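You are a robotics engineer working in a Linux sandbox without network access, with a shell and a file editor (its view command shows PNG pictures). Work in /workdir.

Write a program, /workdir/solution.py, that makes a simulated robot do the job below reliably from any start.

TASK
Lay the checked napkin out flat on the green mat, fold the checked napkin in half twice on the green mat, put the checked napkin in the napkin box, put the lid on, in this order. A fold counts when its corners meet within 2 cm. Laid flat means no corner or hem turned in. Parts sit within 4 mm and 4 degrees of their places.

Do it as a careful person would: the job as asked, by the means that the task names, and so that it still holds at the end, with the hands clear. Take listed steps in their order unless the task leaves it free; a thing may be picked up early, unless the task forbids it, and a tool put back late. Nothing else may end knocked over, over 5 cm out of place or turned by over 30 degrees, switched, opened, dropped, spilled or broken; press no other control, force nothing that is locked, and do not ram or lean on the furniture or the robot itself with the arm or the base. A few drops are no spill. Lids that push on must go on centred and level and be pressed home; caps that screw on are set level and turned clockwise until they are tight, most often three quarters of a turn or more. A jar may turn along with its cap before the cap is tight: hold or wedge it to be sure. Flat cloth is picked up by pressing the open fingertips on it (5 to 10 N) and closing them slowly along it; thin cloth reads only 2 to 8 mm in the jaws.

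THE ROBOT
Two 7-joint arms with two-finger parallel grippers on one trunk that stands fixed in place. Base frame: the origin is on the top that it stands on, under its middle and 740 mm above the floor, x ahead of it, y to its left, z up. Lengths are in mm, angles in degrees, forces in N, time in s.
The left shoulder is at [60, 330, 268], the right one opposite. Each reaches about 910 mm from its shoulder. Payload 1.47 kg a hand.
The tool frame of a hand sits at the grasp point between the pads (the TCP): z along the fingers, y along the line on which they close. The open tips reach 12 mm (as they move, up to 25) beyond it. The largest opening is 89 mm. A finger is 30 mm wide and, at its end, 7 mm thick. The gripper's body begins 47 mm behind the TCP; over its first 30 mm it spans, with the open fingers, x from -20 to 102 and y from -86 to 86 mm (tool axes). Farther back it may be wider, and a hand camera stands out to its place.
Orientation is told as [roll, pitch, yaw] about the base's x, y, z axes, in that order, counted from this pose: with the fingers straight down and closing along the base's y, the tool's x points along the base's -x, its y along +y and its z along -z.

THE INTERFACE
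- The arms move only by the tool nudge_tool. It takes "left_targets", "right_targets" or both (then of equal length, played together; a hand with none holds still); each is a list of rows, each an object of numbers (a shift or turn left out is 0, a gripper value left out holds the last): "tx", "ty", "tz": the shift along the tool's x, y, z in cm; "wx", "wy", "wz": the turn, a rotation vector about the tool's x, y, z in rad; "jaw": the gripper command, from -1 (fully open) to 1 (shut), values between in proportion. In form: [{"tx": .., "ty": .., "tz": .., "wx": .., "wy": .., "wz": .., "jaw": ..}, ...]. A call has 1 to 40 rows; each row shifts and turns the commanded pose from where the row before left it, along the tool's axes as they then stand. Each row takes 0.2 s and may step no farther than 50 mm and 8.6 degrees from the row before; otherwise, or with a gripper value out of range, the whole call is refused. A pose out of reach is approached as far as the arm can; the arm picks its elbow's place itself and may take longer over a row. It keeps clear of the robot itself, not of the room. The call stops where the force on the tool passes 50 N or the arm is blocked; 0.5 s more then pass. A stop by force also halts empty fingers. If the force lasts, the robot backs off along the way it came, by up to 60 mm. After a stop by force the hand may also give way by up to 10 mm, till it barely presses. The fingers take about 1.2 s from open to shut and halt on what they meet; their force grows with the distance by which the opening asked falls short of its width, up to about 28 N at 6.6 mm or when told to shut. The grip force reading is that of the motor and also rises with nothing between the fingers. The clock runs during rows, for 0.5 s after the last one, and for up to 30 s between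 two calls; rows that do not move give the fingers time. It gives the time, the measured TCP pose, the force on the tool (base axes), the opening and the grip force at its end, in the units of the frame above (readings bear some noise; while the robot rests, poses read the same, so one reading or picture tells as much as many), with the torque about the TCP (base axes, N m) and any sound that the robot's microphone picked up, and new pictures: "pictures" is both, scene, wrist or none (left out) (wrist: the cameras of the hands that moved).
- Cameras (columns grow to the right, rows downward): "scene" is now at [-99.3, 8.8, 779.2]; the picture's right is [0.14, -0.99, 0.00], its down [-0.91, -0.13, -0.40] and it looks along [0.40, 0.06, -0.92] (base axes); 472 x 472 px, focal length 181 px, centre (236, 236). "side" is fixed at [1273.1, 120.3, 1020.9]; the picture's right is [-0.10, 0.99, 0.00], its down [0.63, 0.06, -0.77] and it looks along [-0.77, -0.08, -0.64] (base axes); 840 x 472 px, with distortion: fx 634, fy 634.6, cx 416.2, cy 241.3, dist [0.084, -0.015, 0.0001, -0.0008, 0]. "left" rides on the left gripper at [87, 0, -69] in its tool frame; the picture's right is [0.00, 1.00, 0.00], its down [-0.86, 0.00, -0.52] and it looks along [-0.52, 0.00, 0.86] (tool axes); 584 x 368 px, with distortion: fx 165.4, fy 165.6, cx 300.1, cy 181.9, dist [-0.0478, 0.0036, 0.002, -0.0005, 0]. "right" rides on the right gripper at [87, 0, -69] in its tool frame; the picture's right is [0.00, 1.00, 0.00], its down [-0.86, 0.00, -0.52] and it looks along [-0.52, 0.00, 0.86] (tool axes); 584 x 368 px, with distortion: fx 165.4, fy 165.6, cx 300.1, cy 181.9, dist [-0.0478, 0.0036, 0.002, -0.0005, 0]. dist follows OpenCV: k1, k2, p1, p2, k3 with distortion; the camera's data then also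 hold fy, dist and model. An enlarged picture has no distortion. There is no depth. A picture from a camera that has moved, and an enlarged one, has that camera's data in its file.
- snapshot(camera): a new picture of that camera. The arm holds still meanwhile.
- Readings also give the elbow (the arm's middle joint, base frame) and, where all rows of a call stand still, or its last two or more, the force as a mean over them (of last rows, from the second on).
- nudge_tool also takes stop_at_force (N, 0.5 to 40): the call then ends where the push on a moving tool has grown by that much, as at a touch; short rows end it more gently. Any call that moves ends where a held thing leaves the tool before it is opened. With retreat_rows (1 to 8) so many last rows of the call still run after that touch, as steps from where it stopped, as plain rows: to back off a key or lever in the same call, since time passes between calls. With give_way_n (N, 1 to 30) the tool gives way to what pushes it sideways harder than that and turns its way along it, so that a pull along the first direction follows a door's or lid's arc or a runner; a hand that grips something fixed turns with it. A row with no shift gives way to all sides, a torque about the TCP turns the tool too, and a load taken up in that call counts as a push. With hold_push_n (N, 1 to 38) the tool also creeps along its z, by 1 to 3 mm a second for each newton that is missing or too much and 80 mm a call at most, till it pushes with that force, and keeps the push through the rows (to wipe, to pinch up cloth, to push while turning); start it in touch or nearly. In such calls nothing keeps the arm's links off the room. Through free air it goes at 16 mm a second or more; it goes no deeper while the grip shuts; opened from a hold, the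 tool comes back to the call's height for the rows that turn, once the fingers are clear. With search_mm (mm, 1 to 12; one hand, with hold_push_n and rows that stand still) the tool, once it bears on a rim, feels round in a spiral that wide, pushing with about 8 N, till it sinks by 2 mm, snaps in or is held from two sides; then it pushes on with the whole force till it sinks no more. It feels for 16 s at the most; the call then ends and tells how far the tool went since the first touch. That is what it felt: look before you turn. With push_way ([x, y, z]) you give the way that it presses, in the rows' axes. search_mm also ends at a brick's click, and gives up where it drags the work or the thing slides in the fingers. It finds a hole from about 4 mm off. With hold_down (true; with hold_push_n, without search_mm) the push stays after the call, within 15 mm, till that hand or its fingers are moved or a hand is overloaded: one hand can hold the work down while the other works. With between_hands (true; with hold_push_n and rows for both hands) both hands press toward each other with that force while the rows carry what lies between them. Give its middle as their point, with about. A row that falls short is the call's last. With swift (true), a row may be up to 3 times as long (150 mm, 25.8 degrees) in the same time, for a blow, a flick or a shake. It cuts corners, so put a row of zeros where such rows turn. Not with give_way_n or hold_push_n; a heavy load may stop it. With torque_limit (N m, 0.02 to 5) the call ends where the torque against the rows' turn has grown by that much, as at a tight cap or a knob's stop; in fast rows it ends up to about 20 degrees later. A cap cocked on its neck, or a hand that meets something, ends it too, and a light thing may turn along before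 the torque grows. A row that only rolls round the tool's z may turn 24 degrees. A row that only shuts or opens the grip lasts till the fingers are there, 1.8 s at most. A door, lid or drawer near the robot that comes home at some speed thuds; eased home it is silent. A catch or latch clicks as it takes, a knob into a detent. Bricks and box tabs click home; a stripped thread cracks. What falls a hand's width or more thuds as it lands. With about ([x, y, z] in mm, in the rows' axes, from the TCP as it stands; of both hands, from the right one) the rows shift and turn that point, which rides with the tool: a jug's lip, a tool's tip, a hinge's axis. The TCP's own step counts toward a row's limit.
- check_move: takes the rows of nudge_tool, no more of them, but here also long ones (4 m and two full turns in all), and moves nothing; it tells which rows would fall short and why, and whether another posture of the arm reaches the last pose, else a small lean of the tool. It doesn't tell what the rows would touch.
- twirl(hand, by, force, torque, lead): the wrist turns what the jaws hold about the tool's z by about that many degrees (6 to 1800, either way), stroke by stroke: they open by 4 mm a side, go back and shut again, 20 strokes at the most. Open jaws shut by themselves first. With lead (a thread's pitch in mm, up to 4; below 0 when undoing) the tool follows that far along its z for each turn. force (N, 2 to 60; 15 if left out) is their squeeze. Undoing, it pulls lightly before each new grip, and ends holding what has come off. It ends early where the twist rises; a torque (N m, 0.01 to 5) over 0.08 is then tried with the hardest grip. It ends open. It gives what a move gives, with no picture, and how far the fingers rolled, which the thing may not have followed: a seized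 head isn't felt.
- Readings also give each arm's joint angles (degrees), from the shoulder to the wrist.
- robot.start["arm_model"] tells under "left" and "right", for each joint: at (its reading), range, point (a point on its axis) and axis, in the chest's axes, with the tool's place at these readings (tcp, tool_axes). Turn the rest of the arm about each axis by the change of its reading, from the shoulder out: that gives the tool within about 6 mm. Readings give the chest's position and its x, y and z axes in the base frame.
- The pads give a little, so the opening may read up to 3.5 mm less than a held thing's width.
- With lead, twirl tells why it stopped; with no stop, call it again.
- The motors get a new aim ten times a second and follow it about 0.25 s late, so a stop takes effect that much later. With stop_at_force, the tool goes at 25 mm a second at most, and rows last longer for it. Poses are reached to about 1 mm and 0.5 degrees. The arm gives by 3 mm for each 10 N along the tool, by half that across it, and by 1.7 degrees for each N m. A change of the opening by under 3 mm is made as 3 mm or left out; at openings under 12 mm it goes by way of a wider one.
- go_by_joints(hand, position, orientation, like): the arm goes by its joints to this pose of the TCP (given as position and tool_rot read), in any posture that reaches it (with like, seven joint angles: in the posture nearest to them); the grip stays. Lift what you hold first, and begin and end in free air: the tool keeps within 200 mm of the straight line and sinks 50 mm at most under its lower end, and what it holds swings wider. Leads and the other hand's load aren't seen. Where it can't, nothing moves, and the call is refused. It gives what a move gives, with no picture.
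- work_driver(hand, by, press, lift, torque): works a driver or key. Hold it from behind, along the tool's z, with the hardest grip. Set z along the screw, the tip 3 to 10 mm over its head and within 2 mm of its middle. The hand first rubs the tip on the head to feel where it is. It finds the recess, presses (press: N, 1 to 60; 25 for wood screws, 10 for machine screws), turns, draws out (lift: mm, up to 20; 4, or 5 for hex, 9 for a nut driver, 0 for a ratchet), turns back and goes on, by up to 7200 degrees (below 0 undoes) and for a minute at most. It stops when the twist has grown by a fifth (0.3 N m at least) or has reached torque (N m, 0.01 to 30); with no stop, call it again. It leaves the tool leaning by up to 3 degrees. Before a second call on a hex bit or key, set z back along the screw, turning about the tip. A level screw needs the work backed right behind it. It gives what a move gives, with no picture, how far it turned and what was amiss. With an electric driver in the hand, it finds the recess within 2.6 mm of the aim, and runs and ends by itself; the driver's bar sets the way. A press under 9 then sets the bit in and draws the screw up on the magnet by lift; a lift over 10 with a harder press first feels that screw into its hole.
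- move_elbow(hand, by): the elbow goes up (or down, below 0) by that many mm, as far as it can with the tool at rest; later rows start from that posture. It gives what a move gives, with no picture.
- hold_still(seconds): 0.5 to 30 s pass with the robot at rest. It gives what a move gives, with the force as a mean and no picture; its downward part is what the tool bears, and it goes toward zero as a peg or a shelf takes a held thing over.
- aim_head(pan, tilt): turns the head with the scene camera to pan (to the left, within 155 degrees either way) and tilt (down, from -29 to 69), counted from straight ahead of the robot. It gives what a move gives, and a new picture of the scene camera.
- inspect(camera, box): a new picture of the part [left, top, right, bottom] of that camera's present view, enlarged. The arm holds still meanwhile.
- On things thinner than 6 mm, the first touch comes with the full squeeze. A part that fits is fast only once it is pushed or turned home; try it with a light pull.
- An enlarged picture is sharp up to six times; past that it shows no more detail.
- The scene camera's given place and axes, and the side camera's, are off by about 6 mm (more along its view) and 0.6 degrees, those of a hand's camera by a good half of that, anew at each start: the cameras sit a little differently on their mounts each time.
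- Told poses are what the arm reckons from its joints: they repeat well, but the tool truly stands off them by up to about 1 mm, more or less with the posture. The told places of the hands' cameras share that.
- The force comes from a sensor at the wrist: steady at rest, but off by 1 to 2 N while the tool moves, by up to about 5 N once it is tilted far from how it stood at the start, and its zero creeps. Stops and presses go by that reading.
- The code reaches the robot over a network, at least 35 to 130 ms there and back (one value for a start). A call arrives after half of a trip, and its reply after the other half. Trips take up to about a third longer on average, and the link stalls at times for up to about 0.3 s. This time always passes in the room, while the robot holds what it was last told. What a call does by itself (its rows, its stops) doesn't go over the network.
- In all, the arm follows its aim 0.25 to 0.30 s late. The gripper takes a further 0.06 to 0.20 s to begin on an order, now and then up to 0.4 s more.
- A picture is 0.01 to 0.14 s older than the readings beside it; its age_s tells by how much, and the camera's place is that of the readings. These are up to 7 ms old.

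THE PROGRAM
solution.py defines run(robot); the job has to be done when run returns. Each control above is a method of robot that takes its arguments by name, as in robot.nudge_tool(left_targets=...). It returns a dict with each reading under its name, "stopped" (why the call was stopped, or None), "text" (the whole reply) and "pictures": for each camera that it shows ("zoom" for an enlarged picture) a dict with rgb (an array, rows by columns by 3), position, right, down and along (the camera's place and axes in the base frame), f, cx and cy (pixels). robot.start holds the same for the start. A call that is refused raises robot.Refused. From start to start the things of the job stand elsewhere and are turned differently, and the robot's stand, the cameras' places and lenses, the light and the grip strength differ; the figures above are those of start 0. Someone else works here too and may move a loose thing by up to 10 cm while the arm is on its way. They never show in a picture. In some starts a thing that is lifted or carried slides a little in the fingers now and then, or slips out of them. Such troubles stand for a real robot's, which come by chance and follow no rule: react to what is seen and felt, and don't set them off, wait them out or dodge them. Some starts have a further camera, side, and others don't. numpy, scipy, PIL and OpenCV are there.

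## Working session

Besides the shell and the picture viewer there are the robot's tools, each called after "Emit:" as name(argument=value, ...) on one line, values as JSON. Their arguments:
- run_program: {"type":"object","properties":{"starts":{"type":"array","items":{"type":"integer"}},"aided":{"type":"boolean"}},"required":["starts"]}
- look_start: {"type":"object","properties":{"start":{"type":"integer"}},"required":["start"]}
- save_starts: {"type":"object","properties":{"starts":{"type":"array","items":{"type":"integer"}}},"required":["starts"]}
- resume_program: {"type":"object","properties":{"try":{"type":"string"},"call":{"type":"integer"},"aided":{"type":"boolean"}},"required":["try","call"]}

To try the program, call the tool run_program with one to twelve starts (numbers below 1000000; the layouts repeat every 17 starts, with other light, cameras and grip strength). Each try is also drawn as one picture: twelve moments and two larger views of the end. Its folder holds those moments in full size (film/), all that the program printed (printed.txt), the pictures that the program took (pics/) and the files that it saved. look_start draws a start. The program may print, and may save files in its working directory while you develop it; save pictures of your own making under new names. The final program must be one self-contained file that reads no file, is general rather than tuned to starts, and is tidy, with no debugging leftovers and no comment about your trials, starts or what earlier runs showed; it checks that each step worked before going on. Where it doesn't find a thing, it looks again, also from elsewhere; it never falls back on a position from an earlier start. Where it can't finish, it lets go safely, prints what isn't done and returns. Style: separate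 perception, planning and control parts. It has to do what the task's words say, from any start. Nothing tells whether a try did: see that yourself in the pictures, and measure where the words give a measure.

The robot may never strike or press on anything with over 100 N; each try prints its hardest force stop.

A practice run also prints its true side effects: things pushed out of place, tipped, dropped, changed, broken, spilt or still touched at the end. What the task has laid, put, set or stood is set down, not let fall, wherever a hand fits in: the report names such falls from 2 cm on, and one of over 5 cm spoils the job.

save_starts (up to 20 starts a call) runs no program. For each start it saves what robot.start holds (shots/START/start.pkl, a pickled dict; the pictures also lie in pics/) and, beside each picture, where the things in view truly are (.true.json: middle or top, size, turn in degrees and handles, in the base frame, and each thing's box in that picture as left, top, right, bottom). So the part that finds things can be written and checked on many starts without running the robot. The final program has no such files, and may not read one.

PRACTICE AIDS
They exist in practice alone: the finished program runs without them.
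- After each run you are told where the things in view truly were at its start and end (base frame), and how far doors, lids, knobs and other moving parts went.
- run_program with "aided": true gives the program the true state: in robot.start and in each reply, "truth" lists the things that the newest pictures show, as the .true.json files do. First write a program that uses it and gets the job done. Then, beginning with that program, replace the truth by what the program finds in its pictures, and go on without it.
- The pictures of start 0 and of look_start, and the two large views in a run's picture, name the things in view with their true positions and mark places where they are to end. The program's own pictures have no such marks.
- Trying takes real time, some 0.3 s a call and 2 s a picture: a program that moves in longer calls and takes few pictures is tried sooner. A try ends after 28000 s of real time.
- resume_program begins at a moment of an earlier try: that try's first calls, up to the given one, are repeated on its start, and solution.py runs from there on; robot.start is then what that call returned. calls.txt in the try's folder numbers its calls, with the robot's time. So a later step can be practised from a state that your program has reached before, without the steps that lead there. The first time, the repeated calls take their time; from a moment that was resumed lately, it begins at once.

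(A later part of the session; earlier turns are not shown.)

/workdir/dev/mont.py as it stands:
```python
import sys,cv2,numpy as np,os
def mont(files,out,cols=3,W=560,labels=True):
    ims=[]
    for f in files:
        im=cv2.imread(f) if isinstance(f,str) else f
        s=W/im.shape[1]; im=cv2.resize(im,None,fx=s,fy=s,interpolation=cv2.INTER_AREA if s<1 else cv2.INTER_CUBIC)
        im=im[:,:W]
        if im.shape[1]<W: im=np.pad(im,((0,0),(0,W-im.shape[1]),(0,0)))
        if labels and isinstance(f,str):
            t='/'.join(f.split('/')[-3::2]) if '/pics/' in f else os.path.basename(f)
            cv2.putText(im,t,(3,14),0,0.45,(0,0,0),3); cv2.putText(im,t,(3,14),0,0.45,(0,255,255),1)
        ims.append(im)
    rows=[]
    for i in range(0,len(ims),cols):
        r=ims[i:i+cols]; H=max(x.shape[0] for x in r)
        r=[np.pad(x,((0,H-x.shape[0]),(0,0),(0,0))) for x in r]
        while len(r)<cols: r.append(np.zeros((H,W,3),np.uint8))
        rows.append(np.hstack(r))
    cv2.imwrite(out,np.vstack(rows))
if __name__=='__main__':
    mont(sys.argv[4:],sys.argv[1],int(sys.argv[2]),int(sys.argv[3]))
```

Emit:
resume_program(try="039_start8", call=159, aided=true)

```text
start 8: the program ran to its end; ended at 342 s after 51 calls; force stops 0; side effects: none; picture: runs/070_start8/film.png
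truly, at the start (base frame, mm): checked napkin middle [383.0, -50.0, 22.0], its own corners [[463.0, -90.0, 1.0], [407.0, 15.0, 1.0], [423.0, -12.0, 23.0], [300.0, -149.0, 12.0]], 18% lying open; green mat top [315.0, -50.0, 0.0], turned 90.0 degrees; napkin box top [309.0, 169.0, 4.0], turned -151.0 degrees; napkin box middle [309.0, 169.0, 20.0], turned -151.0 degrees; bow lid middle [294.0, -331.0, 22.0], turned 148.0 degrees
truly, at the end (base frame, mm): checked napkin middle [336.0, 0.0, 3.0], its own corners [[208.0, -164.0, 1.0], [388.0, -124.0, 1.0], [483.0, 164.0, 1.0], [181.0, 141.0, 3.0]], 86% lying open; green mat top [315.0, -50.0, 0.0], turned 90.0 degrees; napkin box top [312.0, 380.0, 4.0], turned -180.0 degrees; napkin box middle [312.0, 380.0, 20.0], turned -180.0 degrees; bow lid middle [312.0, -384.0, 22.0], turned -179.0 degrees
```

```bash
cd /workdir; grep -v "^\[" runs/070_start8/log.txt | cut -c1-200; python3 dev/mont.py v/m.png 4 450 runs/070_start8/peek_*.png runs/070_start8/top_*.png
```

```text
  NOTE restored 276.6 276.9
  TRUE napkin [[200, 74, 1], [201, 76, 1], [516, 81, 3], [515, 80, 4]] open 0.49 top 15.0 d [2, 315, 2, 315, 316, 314]
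  TRUE napkin box [312.0, 380.0, 20.0] -180.0 tilt 0 [0.0, 40.0]
  TRUE bow lid [312.0, -384.0, 22.0] -179.0 tilt 0 [0.0, 44.0]
    ! every row is in reach
  NOTE plan loose w324 lr t89 c180 -296
    ! stopped in row 3 (left hand): the force on the tool changed by as much as was asked; the commanded pose now lies on the row's line, as far along as the tool got
  TRUE napkin [[286, -158, 20], [476, -153, 1], [478, 158, 1], [275, 157, 15]] open 0.73 top 54.0 d [191, 311, 203, 315, 370, 370]
  TRUE napkin [[285, -158, 20], [476, -153, 1], [478, 158, 1], [274, 157, 16]] open 0.74 top 54.0 d [192, 311, 205, 315, 371, 370]
  TRUE napkin [[247, -156, 0], [440, -151, 1], [480, 160, 1], [229, 156, 1]] open 0.76 top 23.0 d [193, 314, 251, 313, 393, 373]
  TRUE napkin [[209, -149, 1], [415, -144, 1], [461, 164, 1], [187, 152, 1]] open 0.81 top 25.0 d [206, 311, 274, 302, 402, 374]
  NOTE STAGE flat call 184
  TRUE napkin [[208, -149, 1], [381, -133, 2], [459, 164, 1], [185, 151, 1]] open 0.8 top 24.0 d [174, 307, 274, 301, 401, 345]
  TRUE napkin [[207, -149, 1], [372, -125, 1], [484, 160, 1], [180, 152, 2]] open 0.84 top 20.0 d [167, 306, 304, 302, 415, 337]
  TRUE napkin [[208, -164, 1], [388, -124, 1], [483, 164, 1], [181, 141, 3]] open 0.86 top 19.0 d [184, 303, 303, 306, 428, 336]
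```

View /workdir/v/m.png

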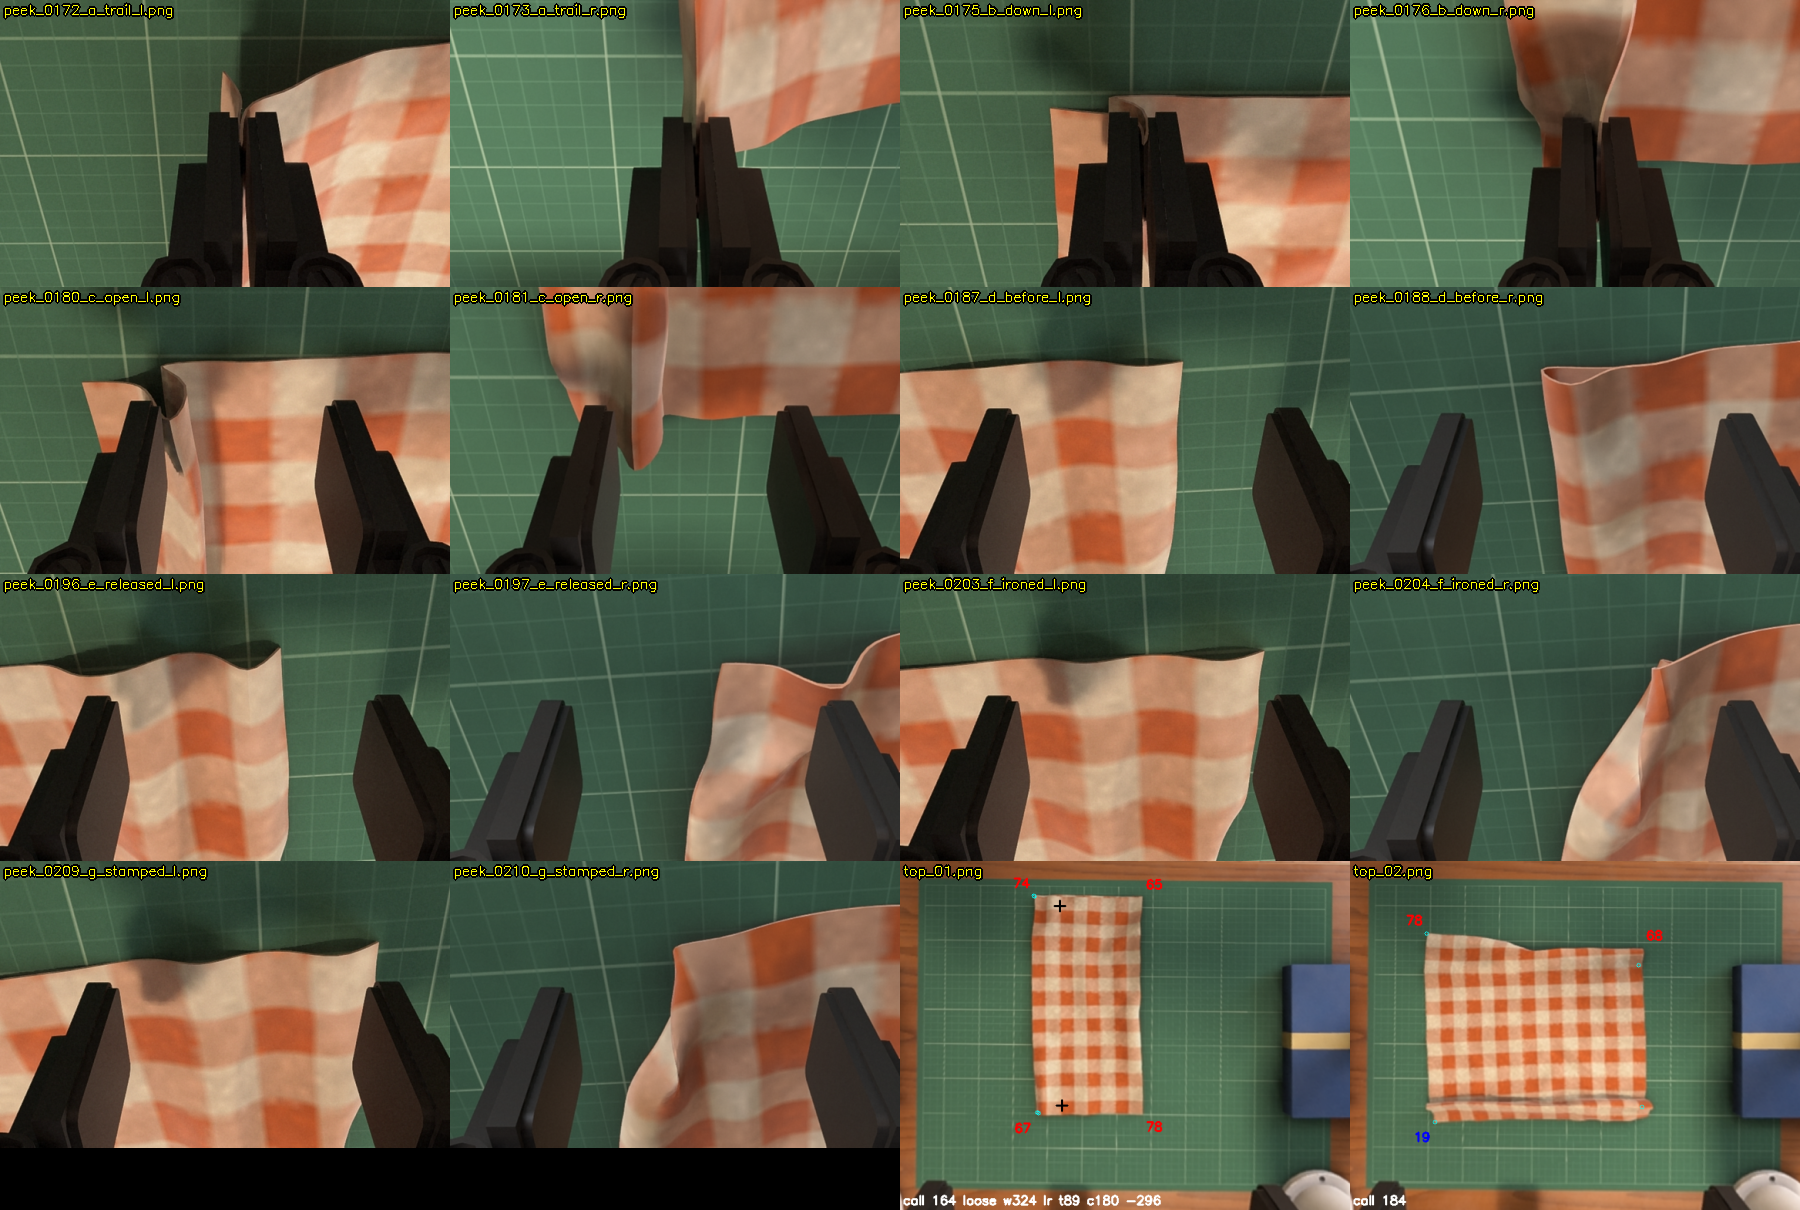

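```bash
cd /workdir; sed -n '/^def fold2(/,/^def lfo/p' dev/x43.py | cut -c1-220; diff src_066/c_plan.py src/c_plan.py | grep "^<" | cut -c1-170; sed -n '/def raise_ridge/,/def fold_and_pack/p' src_066/e_job.py | grep -v DEV
```

```text
def fold2(job,cloth,toward,V):
    a=job.arms; K=dict(out=0,H=45,alpha=0,along=100,beta=10,tips=10,op=34,probe=0,l2=0,deep=20,H2=0,far=0,op2=18,sink=8); K.update({k:float(v) for k,v in (w.split('=') for w in V)}); globals().update(K)
    lay=job.approach(second_folds(cloth,toward,job.mat,job.blocks)); g=lay.grasp; M,P=g.yaws; m0,p0=g.start[M],g.start[P]
    d=unit(m0[:2]-p0[:2]); m0=shifted(m0,out*d)
    DEV.corners(job,lay,'before')
    if probe:
        for gap in (110,100,90,80,70):
            for l in (0,3,6,9,12,15,20):
                if a.reaches([{M:leaned(shifted(m0,z=60),d,l),P:leaned(pose_at(m0[:2]-gap*d,m0[2]+60,p0[3]),-d,l)}]): break
            DEV.note('INFO probe',gap,l)
    a.pinch({M:m0},'middle')
    if deep:
        a.move([{M:shifted(m0,z=45)}],step=15); a.wait([M],3,34)
        a.move([{M:shifted(m0,z=deep)}],step=10); a.wait([M],opening=0,may_stop=True)
    DEV.note('INFO M',a.opening(M))
    dh=np.sqrt(along**2-(H-tips)**2); p1=pose_at(m0[:2]-dh*d,TIP+tips,p0[3])
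    mH=leaned(shifted(m0,z=H),d,alpha); pL=leaned(p1,-d,beta)
    a.move([{M:mH,P:shifted(pL,-15*d,55)}],step=15,guarded=False); a.wait([P],1,op,guarded=False)
    a.move([{P:pL}],step=12,guarded=False)
    shot(a,P,'ridge'); DEV.corners(job,lay,'tent')
    for wider in (None,18,26):
        if wider: a.wait([P],3,wider,guarded=False)
        a.wait([P],opening=0,may_stop=True,guarded=False); DEV.note('INFO straddle',a.opening(P))
        if a.opening(P)<6: break
    g2=LeanGrasp(replace(g.hold,places=[m0[:2],m0[:2]-(along-2)*d]),g.yaws); g2.leans=(l2,l2); lay=replace(lay,grasp=g2)
    _move=a.move; a.move=lambda *x,**k:_move(*x,**{**k,'guarded':False})
    a.move([lifted(g2.start,H2 or H)],step=12)
    if far:
        shot(a,P,'first'); DEV.corners(job,lay,'tent')
        a.wait([P],2,op2); a.move([a.stance([P],-far*d,-sink)],step=14); shot(a,P,'open')
        a.wait([P],opening=0,may_stop=True); DEV.note('INFO regrip',a.opening(P))
        g2=LeanGrasp(replace(g.hold,places=[m0[:2],m0[:2]-(along-2+far)*d]),g.yaws); lay=replace(lay,grasp=g2)
        a.move([lifted(g2.start,H2 or H)],step=12)
    DEV.note('INFO openings',[a.opening(h) for h in g.yaws])
    DEV.corners(job,lay,'pinched')
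    cloth=job.hang_and_lay(lay)
    DEV.corners(job,lay,'end'); DEV.stage(job,'folded twice',lay.course); is_folded(cloth,2)
    a.move=_move
    return cloth,lay.course,turned(d,lay.turn)

_lfo=Arms.let_fall_outward
def lfo(self,hands,inward):
< def pitched(pose, toward, angle):
<     """An upright pose tilted about its fingertips, with the wrist going toward one side."""
<     cos, sin = way(angle)
<     return pose_at(pose[:2] + TIP * sin * toward, pose[2] + TIP * (cos - 1), pose[3], angle * left_of(toward))
<     cos, sin = way(length(pose[4:]))
<     return pose[:3] + 282 * np.array([*-sin * left_of(unit(pose[4:])), cos])
< def survey_pose(centre):
<     return pose_at(centre - [70, 0], 370, -180, (0, -12))
<         scale = gap / self.gap if gap else 1
<         return {hand: pose_at(middle + scale * turned(place - self.middle, turn), height + TIP, yaw + turn)
<                 for (hand, yaw), place in zip(self.yaws.items(), self.hold.places)}
<         return {hand: pitched(pose, self.course, pitch) for hand, pose in stance.items()}
<     best = np.clip(place, mat.low + 105, mat.high - 105)
<         for grasp, shift, course in itertools.product(
<                 grasps_for(hold), itertools.product((0, -25, 25, -50, -85), (0, -35, 35, -70)), courses):
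<             middle = best + shift
<             lay = Lay(grasp, wrap(course + 180 - heading(hold.inward)), way(course), middle + NAPKIN / 4 * way(course), profile)
<                 options.append((10 * rank + 0.3 * length(shift) + 0.1 * abs(lay.turn), lay))
<     return plan_fold(halving_holds(cloth), mat, blocks, (410., 0.), (90, -90), profile)
<     """The lays across the first fold, which leave room for the box; their holds begin at its crease."""
<     holds = [replace(hold, places=sorted(hold.places, key=lambda place: -place @ toward_crease)) for hold in holds]
<     profile = [(-225, 170), (-220, 138, 8), (-170, 110, 18), (-110, 68, 30), (-60, 34, 35), (-36, 19, 35)]
<     return plan_fold(holds, mat, blocks, (410., -110.), (0,), profile)
<     """The hold for two hands side by side on the last crease."""
<     profile = [(-30, 190), (-25, 150, 5), (40, 125, 15), (80, 98, 15), (100, 58, 15), (120, 32, 15), (PACKED_RUN, 22, 15)]
    def raise_ridge(self, grasp):
        """Takes both layers of the folded napkin as a ridge, and gives the grasp as it then stands.

        A pinch takes only the top layer, but at the crease the other one is tied to it. Towing the
        napkin from there makes both stand up at the far end too, between the other hand's fingers.
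        """
        arms, (leader, at_crease), (follower, at_hems) = self.arms, *grasp.start.items()
        tow = 30 * unit(at_crease[:2] - at_hems[:2])
        arms.pinch({leader: at_crease}, 'middle')
        for height in (18, 14, 10):
            arms.move([{leader: shifted(at_crease, z=45)}], step=15)
            arms.regrip(leader, shifted(at_crease, z=height), 34)
            if arms.opening(leader) > 2.05 and not arms.wedged(leader):
                break
        arms.wait([follower], opening=40)
        arms.move([{leader: shifted(at_crease, z=38), follower: shifted(at_hems, z=20)}], step=20)
        arms.move([arms.stance(HANDS, tow)], step=8)
        for aside, height in ((0, 20), (7, 14), (-7, 14), (0, 8)):
            arms.regrip(follower, shifted(at_hems, tow + aside * grasp.hold.inward, height), 40)
            if arms.opening(follower) > 2.5 and not arms.wedged(follower):
                arms.regrip(leader, shifted(at_crease, tow, height), 26)
                return grasp.moved(tow)
        raise Setback('the fingers do not hold both layers')

    def fold_again(self, cloth, toward_crease):
        lay = self.approach(second_folds(cloth, toward_crease, self.mat, self.blocks))
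        lay = replace(lay, grasp=self.raise_ridge(lay.grasp))
        cloth = self.hang_and_lay(lay)
        if not is_folded(cloth, 2):
            raise Setback('the second fold is askew')
        return cloth, lay.course

    # ----- packing --------------------------------------------------------------------

    def pack(self, cloth, toward_crease):
        """Sets the box beside the folded napkin and lays the napkin into it with both hands."""
        hold = crease_hold(cloth, toward_crease)
        self.carry('box', 'left', packing_places(cloth, hold, self.blocks['box'], self.mat), cloth)
        hold = crease_hold(self.survey(), toward_crease)
        lay = self.approach(plan_packing(hold, self.blocks['box']), BITE + 10)
        self.arms.scoop(lay.grasp)
        self.arms.move(lay.lift(), step=30)
        self.arms.move(lay.stances(), step=15)
        self.arms.let_fall_outward(HANDS, -lay.course)
        box = self.locate('box', 'left')
        view = self.view_from('left', hover_pose('left', box.centre - 87 * unit(box.centre - SHOULDER['left']), 260))
        if not lies_in_box(view, box):
            raise Setback('the napkin does not lie folded in the box')

    def fold_and_pack(self):
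```

```bash
cd /workdir; grep -n "^def \|^class \|^    def " src/b_see.py | tr '\n' ';' | cut -c1-2500; echo; sed -n '/^class Cloth/,$p' src/b_see.py
```

```text
14:class View:;17:    def __init__(self, picture, mount=np.zeros(6)):;23:    def project(self, points):;35:    def colours(self, pixels):;42:class TopView:;45:    def __init__(self, view, low, high, z=0., step=1.):;52:    def places(self, contour):;55:    def inside(self, polygon):;59:    def read(self, layer, places):;65:def greenness(rgb):;69:def blueness(rgb):;73:def warmth(rgb):;77:def is_blue(rgb):;81:def is_green(rgb):;85:def tidy(mask, operation, size):;90:def largest_contour(mask):;101:class Mat:;106:    def centre(self):;109:    def margin(self, points):;114:def find_mat(view):;125:def find_blocks(view):;150:def has_ribbon(top, centre, yaw):;162:def block_edges(view, block, reach):;190:def blue_step(view, pixel, normal, reach):;206:def edge_misfit(view, block, finds):;213:def fit_block(pictures, block, mount, calibrate=False, reaches=(30, 12, 5, 3)):;218:    def unpack(x):;222:    def misfit(x):;240:def find_clutter(view, mat, block):;266:class Corner:;276:    def inward(self):;280:    def clear(self):;285:class Cloth:;294:    def share(self):;299:    def centre(self):;302:    def along_outline(self, index, start, stop):;307:    def covers(self, places):;310:    def run_to_edge(self, starts, direction):;316:    def corner_near(self, place, inward_a, inward_b, leeway=20):;324:    def weave_at(self, place, radius=30):;328:    def follows_checks(self, place, along):;332:    def along_checks(self, place, along):;336:    def between_stripes(self, place, across):;345:def cloth_mask(top, mat):;365:def cloth_from(top, mask):;375:def find_cloth(view, mat, window=None):;380:def find_packed_cloth(view, box):;388:def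 even_outline(points):;397:def weave_of(top, mask):;406:def find_corners(cloth):;426:def outer_square(cloth):;443:def cloth_corners(cloth):;449:def side_lengths(corners):;453:def straying(cloth, corners):;459:def shortfalls(cloth, corners):;464:def unevenness(cloth):;473:def is_folded(cloth, times):;481:def lies_in_box(cloth, box):;

class Cloth:
    """The napkin from above; its outline runs anticlockwise."""
    top: TopView
    mask: np.ndarray
    outline: np.ndarray
    weave: np.ndarray
    corners: list = field(default_factory=list)

    @property
    def share(self):
        """How much of the flat napkin's area it covers."""
        return float(self.mask.sum() * self.top.step ** 2) / NAPKIN ** 2

    @property
    def centre(self):
        return self.top.xy[self.mask].mean(0)

    def along_outline(self, index, start, stop):
        """The outline from `start` to `stop` mm after the point `index`; before it where negative."""
        steps = np.arange(start, stop + np.sign(stop - start), np.sign(stop - start) * OUTLINE_STEP)
        return self.outline[(index + np.round(steps / OUTLINE_STEP).astype(int)) % len(self.outline)]

    def covers(self, places):
        return self.top.read(self.mask, np.asarray(places))

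    def run_to_edge(self, starts, direction):
        """How far lines from the starts mostly run before they leave the cloth."""
        steps = np.arange(0, 130, 0.5)
        on_cloth = self.covers(starts[:, None] + steps[:, None] * direction) & (steps < steps[-1])
        return float(np.median(steps[on_cloth.argmin(1)]))

    def corner_near(self, place, inward_a, inward_b, leeway=20):
        """Where the two edges meet that leave a corner near a place roughly along the given ways."""
        for depth, nearest in ((leeway + 10, leeway), (25, 10), (25, 8)):
            offsets = np.arange(nearest, nearest + 27, 3)[:, None]
            for along, across in ((inward_a, inward_b), (inward_b, inward_a)):
                place = place + (depth - self.run_to_edge(place + depth * along + offsets * across, -along)) * along
        return place

    def weave_at(self, place, radius=30):
        near = self.weave[np.linalg.norm(self.top.xy - place, axis=-1) < radius]
        return near.sum() / (np.abs(near).sum() + 1e-6)

    def follows_checks(self, place, along):
        """From 1 where the checks round a place run with a direction to -1 where they run aslant."""
        return float((self.weave_at(place) * np.exp(-4j * np.radians(heading(along)))).real)

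    def along_checks(self, place, along):
        """The run of the checks round a place that is nearest to a direction."""
        return turned(along, wrap(np.angle(self.weave_at(place), deg=True) / 4 - heading(along), 90))

    def between_stripes(self, place, across):
        """The nearest place in a direction where one stripe of the checks ends and the next begins."""
        steps, offsets = np.arange(-38, 39), np.arange(-9, 10)
        patch = self.top.read(self.top.rgb, place + steps[:, None, None] * across + offsets[:, None] * left_of(across))
        shade, window = greenness(patch).mean(1), np.hanning(len(steps))
        wave = (window * (shade - np.average(shade, weights=window))) @ np.exp(1j * np.pi * steps / STRIPE)
        return place + wrap((np.angle(wave) / np.pi + 0.5) * STRIPE, STRIPE) * across


def cloth_mask(top, mat):
    """Where the napkin is: told from the mat by its colour, and from the wood by its pale checks."""
    rgb = cv2.GaussianBlur(top.rgb, (0, 0), 0.8)
    depth = np.minimum((top.xy - mat.low).min(-1), (mat.high - top.xy).min(-1))
    green = is_green(rgb) & (depth > 0)
    if not green.any():
        return np.zeros_like(green)
    limit = 0.3 * np.median(greenness(rgb)[green])
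    not_mat = (greenness(rgb) < limit) & (warmth(rgb) > -0.02) & (rgb.sum(-1) > 60)
    mask = not_mat & (depth > 6)
    wood = (depth < -12) & (warmth(rgb) > 0.1)
    if wood.any():
        pale = not_mat & (depth <= 6) & (warmth(rgb) < 0.55 * np.median(warmth(rgb)[wood]))
        pale = tidy(pale, cv2.MORPH_OPEN, 9)
        mask |= tidy(mask | pale, cv2.MORPH_CLOSE, 35) & not_mat & (depth <= 6)
    for shoulder in SHOULDER.values():
        mask &= np.linalg.norm(top.xy - shoulder, axis=-1) > 95
    return tidy(tidy(mask, cv2.MORPH_OPEN, 5), cv2.MORPH_CLOSE, 5)


def cloth_from(top, mask):
    contour = largest_contour(mask)
    if contour is None or cv2.contourArea(contour) < 2500:
        return None
    mask = cv2.drawContours(np.zeros(top.seen.shape, np.uint8), [contour], -1, 1, -1) > 0
    cloth = Cloth(top, mask, even_outline(top.places(contour)), weave_of(top, mask))
    cloth.corners = find_corners(cloth)
    return cloth


def find_cloth(view, mat, window=None):
    top = TopView(view, *(window or (mat.low - 30, mat.high + 30)), z=1.)
    return cloth_from(top, cloth_mask(top, mat))


def find_packed_cloth(view, box):
    """The napkin as far as it lies within the rim of the box, seen from above."""
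    top = TopView(view, box.centre - 170, box.centre + 170, z=7.)
    rgb = cv2.GaussianBlur(top.rgb, (0, 0), 0.8)
    floor = top.seen & top.inside(replace(box, side=BOX_INSIDE + 16).corners())
    return cloth_from(top, tidy(floor & (warmth(rgb) > -0.02) & ~is_green(rgb), cv2.MORPH_OPEN, 5))


def even_outline(points):
    if np.sum(points[:, 0] * np.roll(points[:, 1], -1) - points[:, 1] * np.roll(points[:, 0], -1)) < 0:
        points = points[::-1]
    points = sum(np.roll(points, k, 0) for k in range(-2, 3)) / 5
    run = np.concatenate([[0], np.cumsum(np.linalg.norm(np.diff(points, axis=0), axis=1))])
    steps = np.arange(0, run[-1], OUTLINE_STEP)
    return np.stack([np.interp(steps, run, points[:, k]) for k in range(2)], 1)


def weave_of(top, mask):
    """The run of the checks at each place: a complex number with four times their heading."""
    shade = cv2.GaussianBlur(np.log(top.rgb[..., 1:].sum(-1) + 20), (0, 0), 1.5)
    slope = cv2.Sobel(shade, cv2.CV_32F, 0, 1) + 1j * cv2.Sobel(shade, cv2.CV_32F, 1, 0)
    inner = tidy(mask, cv2.MORPH_ERODE, 11)
    strength = np.minimum(np.abs(slope), np.percentile(np.abs(slope)[mask], 85)) ** 2
    return inner * strength * np.exp(4j * np.angle(slope))


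def find_corners(cloth):
    outline, span = cloth.outline, int(26 / OUTLINE_STEP)
    back, ahead = np.roll(outline, span, 0) - outline, np.roll(outline, -span, 0) - outline
    angles = np.degrees(np.arctan2(back[:, 1], back[:, 0]) - np.arctan2(ahead[:, 1], ahead[:, 0])) % 360
    sharpest = np.min([np.roll(angles, k) for k in range(-span, span + 1)], 0)
    corners = []
    for index in np.flatnonzero((angles == sharpest) & (angles < 145)):
        (a, way_a, rough_a), (b, way_b, rough_b) = (
            fit_line(cloth.along_outline(index, sign * 6, sign * 42)) for sign in (-1, 1))
        angle = (heading(way_a) - heading(way_b)) % 360
        place = crossing(a, way_a, b, way_b)
        blunt = length(place - outline[index])
        checks = cloth.follows_checks(outline[index] + 32 * unit(way_a + way_b),
                                      turned(unit(way_a + way_b), 45))
        quality = (np.exp(-((angle - 90) / 24) ** 2 - (max(rough_a, rough_b) / 2.5) ** 2 - (blunt / 10) ** 2)
                   * np.clip(0.4 + checks, 0, 1))
        corners.append(Corner(place if blunt < 5 else outline[index], index, way_a, way_b, angle, quality))
    return corners


def outer_square(cloth):
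    """The corners, anticlockwise, of the four straight lines that the outline mostly runs along."""
    rough = cv2.boxPoints(cv2.minAreaRect(cloth.outline.astype(np.float32))).astype(float)
    if left_of(rough[1] - rough[0]) @ (rough[2] - rough[1]) < 0:
        rough = rough[::-1]
    sides = list(zip(rough, np.roll(rough, -1, 0)))
    nearest = np.argmin([distance_to_segment(cloth.outline, a, b) for a, b in sides], 0)
    lines = []
    for k, (a, b) in enumerate(sides):
        points = cloth.outline[nearest == k]
        if len(points) < 10:
            return rough
        line = cv2.fitLine(points.astype(np.float32), cv2.DIST_HUBER, 0, 0.01, 0.01)[:, 0].astype(float)
        lines.append((line[2:], line[:2]))
    return np.array([crossing(*lines[k - 1], *lines[k]) for k in range(4)])


def cloth_corners(cloth):
    """The corners of a napkin that lies square, in the order of `outer_square`."""
    rough = outer_square(cloth)
    return np.array([cloth.corner_near(p, unit(rough[k - 1] - p), unit(rough[k - 3] - p)) for k, p in enumerate(rough)])


def side_lengths(corners):
    return np.linalg.norm(np.roll(corners, -1, 0) - corners, axis=1)


def straying(cloth, corners):
    """How far the outline strays from a quadrangle."""
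    to_sides = [distance_to_segment(cloth.outline, a, b) for a, b in zip(corners, np.roll(corners, -1, 0))]
    return float(np.min(to_sides, 0).max())


def shortfalls(cloth, corners):
    """How far short the outline falls of each corner of a quadrangle."""
    return np.linalg.norm(cloth.outline[:, None] - corners, axis=-1).min(0)


def unevenness(cloth):
    """By how much the outline misses that of the flat napkin; zero or less with no corner or hem turned in."""
    corners = outer_square(cloth)
    skew = abs(length(corners[0] - corners[2]) - length(corners[1] - corners[3]))
    DEV.note('flat?', side_lengths(corners), 'stray', straying(cloth, corners), 'short', shortfalls(cloth, corners), 'skew', skew, 'share', round(cloth.share, 2).__repr__())
    return max(NAPKIN - 7 - side_lengths(corners).min(), straying(cloth, corners) - 8,
               shortfalls(cloth, corners).max() - 10, (skew - 25) / 3)


def is_folded(cloth, times):
    """Whether the outline is that of the napkin folded in half once or twice, with its edges meeting."""
    corners = outer_square(cloth)
    DEV.note('FOLD', times, side_lengths(corners), straying(cloth, corners), shortfalls(cloth, corners))
    excess = np.sort(side_lengths(corners)) - NAPKIN / np.array([2, 2, times, times])
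    return -16 < excess.min() and excess.max() < 24 and excess.mean() < 14 and straying(cloth, corners) < 15


def lies_in_box(cloth, box):
    """Whether no part of the napkin climbs far up a wall of the box."""
    DEV.note('PACK', np.abs(turned(cloth.outline - box.centre, -box.yaw)).max())
    return np.abs(turned(cloth.outline - box.centre, -box.yaw)).max() < BOX_INSIDE / 2 + 5
```

```bash
cd /workdir; for s in 2 9; do grep -B1 "STAGE" runs/068_start$s/log.txt | grep -v "^--" | cut -c1-40 | awk '/^\[/{t=$2" "$3} /STAGE/{print t,$3,$4}' ; echo; done; awk '/^\[/{print $1,$2,$3,$4,$5}' runs/068_start9/log.txt | sed -n 1,110p | tr '\n' ';' | cut -c1-3000; cat /tmp/t.py
```

```text
307s c108.6] unfold call
514s c135.4] unfold call
799s c163.7] unfold call
1099s c196.4] unfold call
1385s c231.5] unfold call
1627s c263.0] unfold call
1996s c306.9] unfold call
2230s c341.1] flat call
2230s c341.1] folded once
2230s c341.1] folded twice
2230s c341.1] squared call
2230s c341.1] squared call

260s c90.8] unfold call
633s c120.1] unfold call
884s c153.9] unfold call
1130s c185.9] unfold call
1418s c217.1] unfold call
1640s c245.7] unfold call
1640s c245.7] flat call
1640s c245.7] folded once
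1640s c245.7] folded twice
1640s c245.7] squared call
1640s c245.7] squared call

[1 9s c5.3] nudge 23;[2 13s c6.5] aim_h {'pan':;[3 14s c7.6] nudge 2;[4 18s c8.7] aim_h {'pan':;[5 20s c9.8] nudge 2;[6 24s c10.9] aim_h {'pan':;[7 29s c13.9] nudge 10;[8 31s c13.9] snaps {'camera':;[9 32s c13.9] inspe {'camera':;[10 38s c17.3] nudge 11;[11 42s c17.3] snaps {'camera':;[12 44s c17.3] inspe {'camera':;[13 47s c19.1] nudge 5;[14 49s c19.1] snaps {'camera':;[15 50s c19.1] inspe {'camera':;[16 58s c23.9] nudge 20;[17 62s c23.9] snaps {'camera':;[18 63s c23.9] inspe {'camera':;[19 67s c25.8] nudge 5;[20 69s c25.8] snaps {'camera':;[21 70s c25.8] inspe {'camera':;[22 77s c30.3] nudge 15;[23 80s c30.3] snaps {'camera':;[24 82s c30.3] inspe {'camera':;[25 88s c33.6] nudge 10;[26 90s c33.6] snaps {'camera':;[27 91s c33.6] inspe {'camera':;[28 95s c35.4] nudge 5;[29 98s c35.4] snaps {'camera':;[30 99s c35.4] inspe {'camera':;[31 107s c40.2] nudge 20;[32 109s c40.2] snaps {'camera':;[33 111s c40.2] inspe {'camera':;[34 115s c42.0] nudge 5;[35 118s c42.0] snaps {'camera':;[36 119s c42.0] inspe {'camera':;[37 126s c45.6] nudge 10;[38 128s c45.6] snaps {'camera':;[39 135s c49.4] nudge 15;[40 138s c49.4] snaps {'camera':;[41 141s c51.2] nudge 4;[42 145s c51.2] snaps {'camera':;[43 148s c51.2] inspe {'camera':;[44 152s c53.4] nudge 5;[45 153s c54.3] nudge 1;[46 157s c56.3] nudge 7;[47 166s c57.8] nudge 1;[48 183s c61.8] nudge 17;[49 188s c63.3] nudge 3;[50 190s c64.6] nudge 1;[51 192s c65.8] nudge 3;[52 196s c67.5] nudge 5;[53 198s c67.5] snaps {'camera':;[54 200s c67.5] inspe {'camera':;[55 204s c70.0] nudge 6;[56 206s c70.0] snaps {'camera':;[57 210s c71.9] nudge 4;[58 212s c71.9] snaps {'camera':;[59 214s c71.9] inspe {'camera':;[60 218s c74.5] nudge 7;[61 221s c75.5] nudge 2;[62 224s c77.2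] nudge 5;[63 228s c79.2] nudge 1;[64 234s c81.7] nudge 9;[65 237s c83.1] nudge 3;[66 240s c84.3] nudge 1;[67 243s c85.6] nudge 3;[68 246s c87.0] nudge 4;[69 248s c87.0] snaps {'camera':;[70 251s c87.0] inspe {'camera':;[71 257s c90.8] nudge 12;[72 259s c90.8] snaps {'camera':;[73 260s c90.8] inspe {'camera':;[74 270s c96.4] nudge 21;[75 271s c96.4] check 14;[76 288s c98.1] nudge 5;[77 334s c100.0] nudge 1;[78 350s c100.9] nudge 1;[79 446s c106.6] nudge 25;[80 462s c107.9] nudge 3;[81 577s c114.3] nudge 29;[82 624s c117.8] nudge 6;[83 629s c120.1] nudge 8;[84 632s c120.1] snaps {'camera':;[85 633s c120.1] inspe {'camera':;[86 644s c125.2] nudge 15;[87 645s c125.2] check 14;[88 653s c126.5] nudge 3;[89 663s c127.6] nudge 2;[90 717s c133.2] nudge 1;[91 726s c134.1] nudge 1;[92 775s c137.9] nudge 16;[93 787s c139.2] nudge 3;[94 853s c145.6] nudge 29;[95 868s c147.9] nudge 6;[96 879s c153.9] nudge 23;[97 882s c153.9] snaps {'camera':;[98 884s c153.9] inspe {'camera':;[99 892s c158.5] nudge 16;[100 893s c158.5] check 14;[101 900s c159.8] nudge 3;[102 911s c160.8] nudge 2;[103 968s c166.5] nudge 1;[104 978s c167.3] nudge 1;[105 1021s c171.6] nudge 14;[106 1049s c174.5] nudge 10;[107 1102s c179.4] nudge 20;[108 1116s c181.7] nudge 6;[109 1126s c185.9] nudge 17;[110
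import importlib.util,numpy as np,pickle,glob,os,time
os.chdir('/tmp'); sp=importlib.util.spec_from_file_location('s','/workdir/solution.py'); S=importlib.util.module_from_spec(sp); import sys; sys.modules['s']=S; sp.loader.exec_module(S)
class C:
    def __init__(s,cen,h,a,b): s.centre=np.array(cen,float); s.q=s.centre+S.turned(np.array([[1,1],[-1,1],[-1,-1],[1,-1]])*[a/2,b/2],h)
    def between_stripes(s,p,a): return p
S.cloth_corners=S.outer_square=lambda c:c.q
def show(n,L): print('  ',n,[(''.join(h[0] for h in l.grasp.yaws),round(l.turn),l.origin.round().tolist(),round(S.heading(l.course)),round(S.slack(l.stances())),round(S.slack([l.grasp.start]))) for l in L[:3]])
for mc in ((315,-50),(265,-200),(265,50),(465,-200),(465,50)):
  t=time.time(); mat=S.Mat(np.array(mc)-[225.,300],np.array(mc)+[225.,300]); wc=S.work_centre(mat); print(mc)
  blocks={'box':S.Block(np.array([mc[0]+100.,wc[1]+385]),0,202,40),'lid':S.Block(np.array([mc[0]+100.,wc[1]-385]),0,212,24)}
  L=list(S.first_folds(C(wc,3,310,310),mat,blocks)); show('f1',L); l=L[0]; tw=l.course
  L=list(S.second_folds(C(l.origin-78*l.course,S.heading(l.course),157,312),tw,mat,blocks)); show('f2',L)
  if not L: continue
  l=L[0]; tw=S.turned(tw,l.turn)
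  L=list(S.squaring_lays(C(l.origin-78*l.course,S.heading(l.course),158,158),tw,mat,blocks)); show('sq',L)
  if not L: continue
  l=L[0]; c=C(l.origin-78*l.course,S.heading(l.course),158,158); h=S.crease_hold(c,l.course)
  P=S.packing_places(c,h,blocks['box'],mat); print('   ',len(P),[(p.centre.round(),round(p.yaw),round(S.slack(next(S.plan_packing(h,p)).stances()))) for p in P[:2]],round(time.time()-t,1))
```

```bash
cd /workdir; for s in 1 3; do echo "== $s"; grep -n -B4 "EXCEPTION" runs/068_start$s/log.txt | cut -c1-420 | head -12; grep -B6 -A1 "stopped in row\|fell short\|fall short" runs/068_start$s/log.txt | tail -12 | cut -c1-420; done; for s in 0 1 2 3 4 5 6 7 9 10; do awk '/STAGE folded once/{f=1} /regrip/{f=0} f' runs/068_start$s/log.txt | grep -o "l:.* o[0-9.]* g[0-9]*" | grep -o " o[0-9.]* g[0-9]*" | tail -7 | tr '\n' ' '; echo; done
```

```text
== 1
380-  TRUE napkin [[531, -50, 45], [467, -110, 1], [489, -113, 1], [522, -67, 52]] open 0.09 top 184.0 d [98, 22, 76, 20, 88, 86]
381-  NOTE REL hang [[184, 19, 1], [162, 18, 1], [213, 89, 45], [207, 71, 52]]
382-[254 2967s c433.4] nudge 21  l:[524.7 -77.4 188. ] [   0.2    0.  -101.5] F[-1.2, -5.7, -0.7] M[-0.1, 0.0, -0.01] o3.2 g28 j[-93, -66, 151] r:[ 503.5 -196.2  190.2] [-0.2 -0.2 78.5] F[0.7, 6.0, 0.6] M[0.13, -0.11, 0.02] o2.5 g28 j[123, 2, 117]
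383-    ! left hand out of reach, approached as far as the arm can: row 1 (row 1: joint 1 at its end (1 is at the shoulder); short by 4.0 mm and 0.0 degrees)
384:  NOTE EXCEPTION Traceback (most recent call last):
[107 900s c163.9] nudge 8 {'stop_at_force': 2.5} l:[191.  158.4 310.5] [ -0.1   0.3 108.4] F[-0.3, -1.5, 0.1] M[-0.02, -0.04, 0.02] o1.5 g28 j[15, 12, -36] r:[190.7 -98.5 311.2] [ 0.1  0.2 92.7] F[-0.4, 1.8, 0.0] M[-0.03, -0.07, 0.02] o2.1 g5 j[27, 20, 124]
    ! stopped in row 6 (right hand): the force on the tool changed by as much as was asked; the commanded pose now lies on the row's line, as far along as the tool got
  NOTE gap 234.6 -> 251.4
--
    cloth = self.hang_and_lay(lay)
  File "solution.py", line 1732, in hang_and_lay
    self.arms.move(lay.stances(), step=15)
    ~~~~~~~~~~~~~~^^^^^^^^^^^^^^^^^^^^^^^^
  File "solution.py", line 1346, in move
    raise Setback(stopped)
<run_path>.Setback: the left hand fell short of its aim

== 3
476-[319 3273s c567.2] inspe  {'camera': 'right', 'box': [110, 50, 490, 310]}
477-  TRUE napkin [[474, 190, 38], [468, 217, 67], [453, 236, 63], [450, 222, 61]] open 0.06 top 215.0 d [40, 25, 14, 46, 56, 20]
478-  NOTE REL hang [[35, 56, 67], [18, 65, 61], [25, 78, 63], [34, 28, 38]]
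479-[320 3306s c572.1] nudge 21  l:[303.2 177.4  56. ] [  0.7  -0.6 -75.1] F[7.0, 11.3, 28.9] M[0.1, 0.26, 0.11] o2.9 g6 j[41, 24, 120] r:[337.1  67.5  67.3] [ -2.5  -1.7 103.8] F[4.7, -6.0, 38.7] M[0.45, -0.39, -0.11] o2.9 g11 j[22, -11, 140]
480:  NOTE EXCEPTION Traceback (most recent call last):
[300 3190s c540.9] nudge 4 {'stop_at_force': 3} l:[328.1 226.   39.5] [   0.2    0.  -166. ] F[0.5, -0.3, 0.2] M[0.12, 0.02, -0.01] o2.9 g25 j[37, 18, 23]
    ! stopped in row 4 (left hand): the force on the tool changed by as much as was asked; the commanded pose now lies on the row's line, as far along as the tool got
[301 3191s c542.1] nudge 1  l:[328.1 226.   39.4] [   0.2    0.  -165.9] F[1.0, -0.1, 0.2] M[0.03, 0.16, 0.02] o26.7 g0 j[37, 18, 23]
--
    ~~~~~~~~^^^^^^^^^^^^^^
  File "solution.py", line 1814, in pack
    self.arms.move(lay.stances(), step=15)
    ~~~~~~~~~~~~~~^^^^^^^^^^^^^^^^^^^^^^^^
  File "solution.py", line 1346, in move
    raise Setback(stopped)
<run_path>.Setback: the right hand fell short of its aim

 o2.0 g4  o2.0 g4  o2.0 g4  o34.0 g0  o34.0 g0  o2.0 g28  o2.0 g28 
 o2.1 g4  o2.1 g4  o2.1 g4  o34.0 g0  o34.0 g0  o2.5 g28  o2.5 g28 
 o4.0 g4  o4.0 g4  o4.0 g4  o34.0 g0  o34.0 g0  o2.8 g24  o2.8 g24 
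 o3.5 g6  o3.5 g6  o3.5 g6  o33.6 g0  o33.6 g0  o2.9 g27  o2.9 g28 
 o1.5 g28  o1.5 g27  o1.5 g28  o33.4 g0  o33.4 g0  o2.3 g28  o2.3 g28 
 o3.5 g7  o3.5 g6  o3.5 g6  o33.6 g0  o33.6 g0  o2.9 g28  o2.9 g28 
 o2.6 g28  o2.6 g28  o2.6 g28  o33.6 g0  o33.6 g0  o2.6 g28  o2.6 g28 
 o3.2 g10  o3.2 g10  o3.2 g10  o34.4 g0  o34.4 g0  o3.2 g25  o3.2 g25 
 o3.2 g7  o3.2 g7  o3.2 g7  o34.0 g0  o34.0 g0  o2.4 g28  o2.4 g28 
 o3.6 g3  o3.6 g4  o3.6 g4  o33.5 g0  o33.5 g0  o2.4 g28  o2.4 g28 
```

```bash
cd /workdir; awk '/STAGE squared/{n++} n>=2' runs/068_start3/log.txt | grep -v "snaps\|inspe" | tail -42 | cut -c1-330; python3 dev/mont.py v/m.png 4 450 $(ls runs/068_start3/peek_*.png | tail -3) $(ls runs/068_start3/film/* | tail -1)
```

```text
[298 3182s c534.9] nudge 1  l:[349.4 483.5  39.4] [   0.     0.  -179.8] F[0.3, 0.1, 0.1] M[0.03, 0.02, 0.03] o2.9 g26 j[5, 1, -28]
[299 3187s c539.1] nudge 17  l:[327.1 226.7  48.9] [   0.1   -0.1 -166. ] F[0.8, -0.1, -0.8] M[0.13, 0.14, 0.02] o2.9 g26 j[36, 19, 22]
[300 3190s c540.9] nudge 4 {'stop_at_force': 3} l:[328.1 226.   39.5] [   0.2    0.  -166. ] F[0.5, -0.3, 0.2] M[0.12, 0.02, -0.01] o2.9 g25 j[37, 18, 23]
    ! stopped in row 4 (left hand): the force on the tool changed by as much as was asked; the commanded pose now lies on the row's line, as far along as the tool got
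[301 3191s c542.1] nudge 1  l:[328.1 226.   39.4] [   0.2    0.  -165.9] F[1.0, -0.1, 0.2] M[0.03, 0.16, 0.02] o26.7 g0 j[37, 18, 23]
[302 3192s c543.5] nudge 3  l:[327.5 225.6 109.9] [   0.2    0.  -165.9] F[0.6, 0.0, -0.1] M[0.02, 0.1, 0.02] o26.7 g0 j[31, 21, 20]
[303 3194s c545.6] nudge 7  l:[353.1 129.4 229.9] [ -0.2   0.  145.6] F[0.6, 0.0, 0.4] M[0.02, 0.1, 0.01] o88.7 g0 j[27, 12, -11] r:[ 299.5 -480.7  260.4] [   0.1    0.  -179.9] F[0.0, -0.1, -0.4] M[0.01, -0.02, 0.03] o88.7 g0 j[-36, -28, -4]
  TRUE napkin box [353.0, 130.0, 20.0] -166.0 tilt 0 [0.0, 40.0]
  NOTE locate box True Block(centre=array([353.5, 129.8]), yaw=np.float64(14.385576003741008), side=np.float64(202.49790763061577), top=40.0, foot=0.0)
[306 3199s c549.6] nudge 15  l:[299.3 480.1 260.9] [   0.1    0.2 -179.9] F[0.8, 0.2, 0.3] M[-0.01, 0.13, 0.02] o88.4 g0 j[-7, -4, -28] r:[288.5   0.9 368.8] [   0.4   12.2 -179.9] F[0.2, -0.7, -0.3] M[0.12, 0.04, 0.05] o88.7 g0 j[15, -6, 58]
[309 3205s c554.1] nudge 17  l:[354.6 -38.8 108.7] [ -0.1   0.2 -99.7] F[1.2, -0.1, 0.0] M[0.01, 0.18, 0.01] o42.3 g0 j[49, -16, 144] r:[ 334.4 -158.1  109.4] [ 0.   0.  80.1] F[0.0, 0.0, 0.3] M[0.0, 0.0, 0.02] o41.5 g0 j[12, 6, 128]
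[310 3205s c554.1] check 15 
    ! every row is in reach
  NOTE plan hem w161 lr t24 c-166 -30
  NOTE REL before [[123, 55, 4], [113, 63, 8], [124, 75, 4], [143, 29, 7]]
[311 3208s c555.8] nudge 5  l:[332.8 -35.2  29.3] [  2.3   0.1 -99.9] F[1.0, 0.1, 0.4] M[0.0, 0.15, 0.02] o42.3 g0 j[40, -31, 156] r:[ 311.6 -155.1   29.7] [-2.6  0.  80.1] F[-0.4, -0.1, -0.6] M[0.0, -0.07, 0.02] o41.5 g0 j[18, 0, 137]
[312 3211s c556.7] nudge 2 {'hold_push_n': 5} l:[332.9 -34.8  25.9] [  2.5   0.1 -99.8] F[0.3, 0.4, 2.5] M[-0.08, 0.07, 0.01] o42.3 g0 j[39, -31, 157] r:[ 312.  -155.1   25.3] [-2.7 -0.1 80.1] F[-0.5, -0.2, 0.1] M[0.04, -0.06, 0.02] o41.5 g0 j[18, -2, 138]
[313 3215s c557.7] nudge 2 {'hold_push_n': 5} l:[333.4 -35.   25.5] [  2.6   0.1 -99.8] F[0.1, 0.0, 4.3] M[0.0, -0.03, 0.02] o42.3 g0 j[39, -32, 157] r:[ 312.4 -155.1   25.1] [-2.6  0.  80.1] F[-2.5, -2.5, 9.2] M[0.0, 0.12, 0.07] o42.0 g1 j[18, -2, 137]
[314 3240s c562.7] nudge 22  l:[351.1 -38.2  27.5] [  2.6   0.  -99.8] F[-0.5, 0.0, 5.1] M[0.06, 0.09, 0.02] o3.2 g6 j[38, -31, 155] r:[ 330.2 -157.    26.6] [-2.8  0.  80.6] F[-2.2, 0.8, 7.5] M[0.09, -0.07, 0.03] o2.9 g12 j[17, -4, 136]
  NOTE INFO scoop [('left', 3.2, 5.1), ('right', 2.9, 7.5)]
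[315 3247s c563.5] nudge 1  l:[351.  -37.8  40.7] [  2.6   0.  -99.8] F[0.3, -0.9, 0.6] M[0.0, 0.09, 0.01] o3.2 g6 j[40, -29, 153] r:[ 329.5 -157.7   39.8] [-2.6  0.1 80.5] F[-0.1, 0.7, -0.8] M[0.04, -0.06, 0.01] o2.9 g12 j[17, -1, 134]
  TRUE napkin [[491, -91, 8], [475, -62, 4], [478, -43, 4], [466, -54, 8]] open 0.24 top 40.0 d [33, 19, 17, 45, 50, 13]
  TRUE napkin box [408.0, 199.0, 20.0] -166.0 tilt 0 [0.0, 40.0]
  NOTE REL pinched [[123, 58, 4], [113, 65, 8], [123, 78, 4], [144, 33, 8]]
[318 3272s c567.2] nudge 15  l:[463.6 220.  215.6] [ -0.1  -0.1 -75.5] F[1.0, -0.5, 0.3] M[0.02, 0.13, 0.01] o3.2 g6 j[29, 6, 115] r:[494.4 102.2 214.8] [  0.2  -0.1 104.4] F[0.2, 0.6, -0.3] M[0.0, 0.03, 0.0] o2.9 g12 j[21, -11, 127]
  TRUE napkin [[474, 190, 38], [468, 217, 67], [453, 236, 63], [450, 222, 61]] open 0.06 top 215.0 d [40, 25, 14, 46, 56, 20]
  NOTE REL hang [[35, 56, 67], [18, 65, 61], [25, 78, 63], [34, 28, 38]]
[320 3306s c572.1] nudge 21  l:[303.2 177.4  56. ] [  0.7  -0.6 -75.1] F[7.0, 11.3, 28.9] M[0.1, 0.26, 0.11] o2.9 g6 j[41, 24, 120] r:[337.1  67.5  67.3] [ -2.5  -1.7 103.8] F[4.7, -6.0, 38.7] M[0.45, -0.39, -0.11] o2.9 g11 j[22, -11, 140]
  NOTE EXCEPTION Traceback (most recent call last):
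  File "solution.py", line 1997, in run
    try: (experiment if 'experiment' in globals() else _run)(DEV.wrap(robot))
         ~~~~~~~~~~~~~~~~~~~~~~~~~~~~~~~~~~~~~~~~~~~~~~~~~~~^^^^^^^^^^^^^^^^^
  File "solution.py", line 2017, in experiment
    job.pack(cloth,toward); job.close_box(); job.arms.travel({})
    ~~~~~~~~^^^^^^^^^^^^^^
  File "solution.py", line 1814, in pack
    self.arms.move(lay.stances(), step=15)
    ~~~~~~~~~~~~~~^^^^^^^^^^^^^^^^^^^^^^^^
  File "solution.py", line 1346, in move
    raise Setback(stopped)
<run_path>.Setback: the right hand fell short of its aim
```

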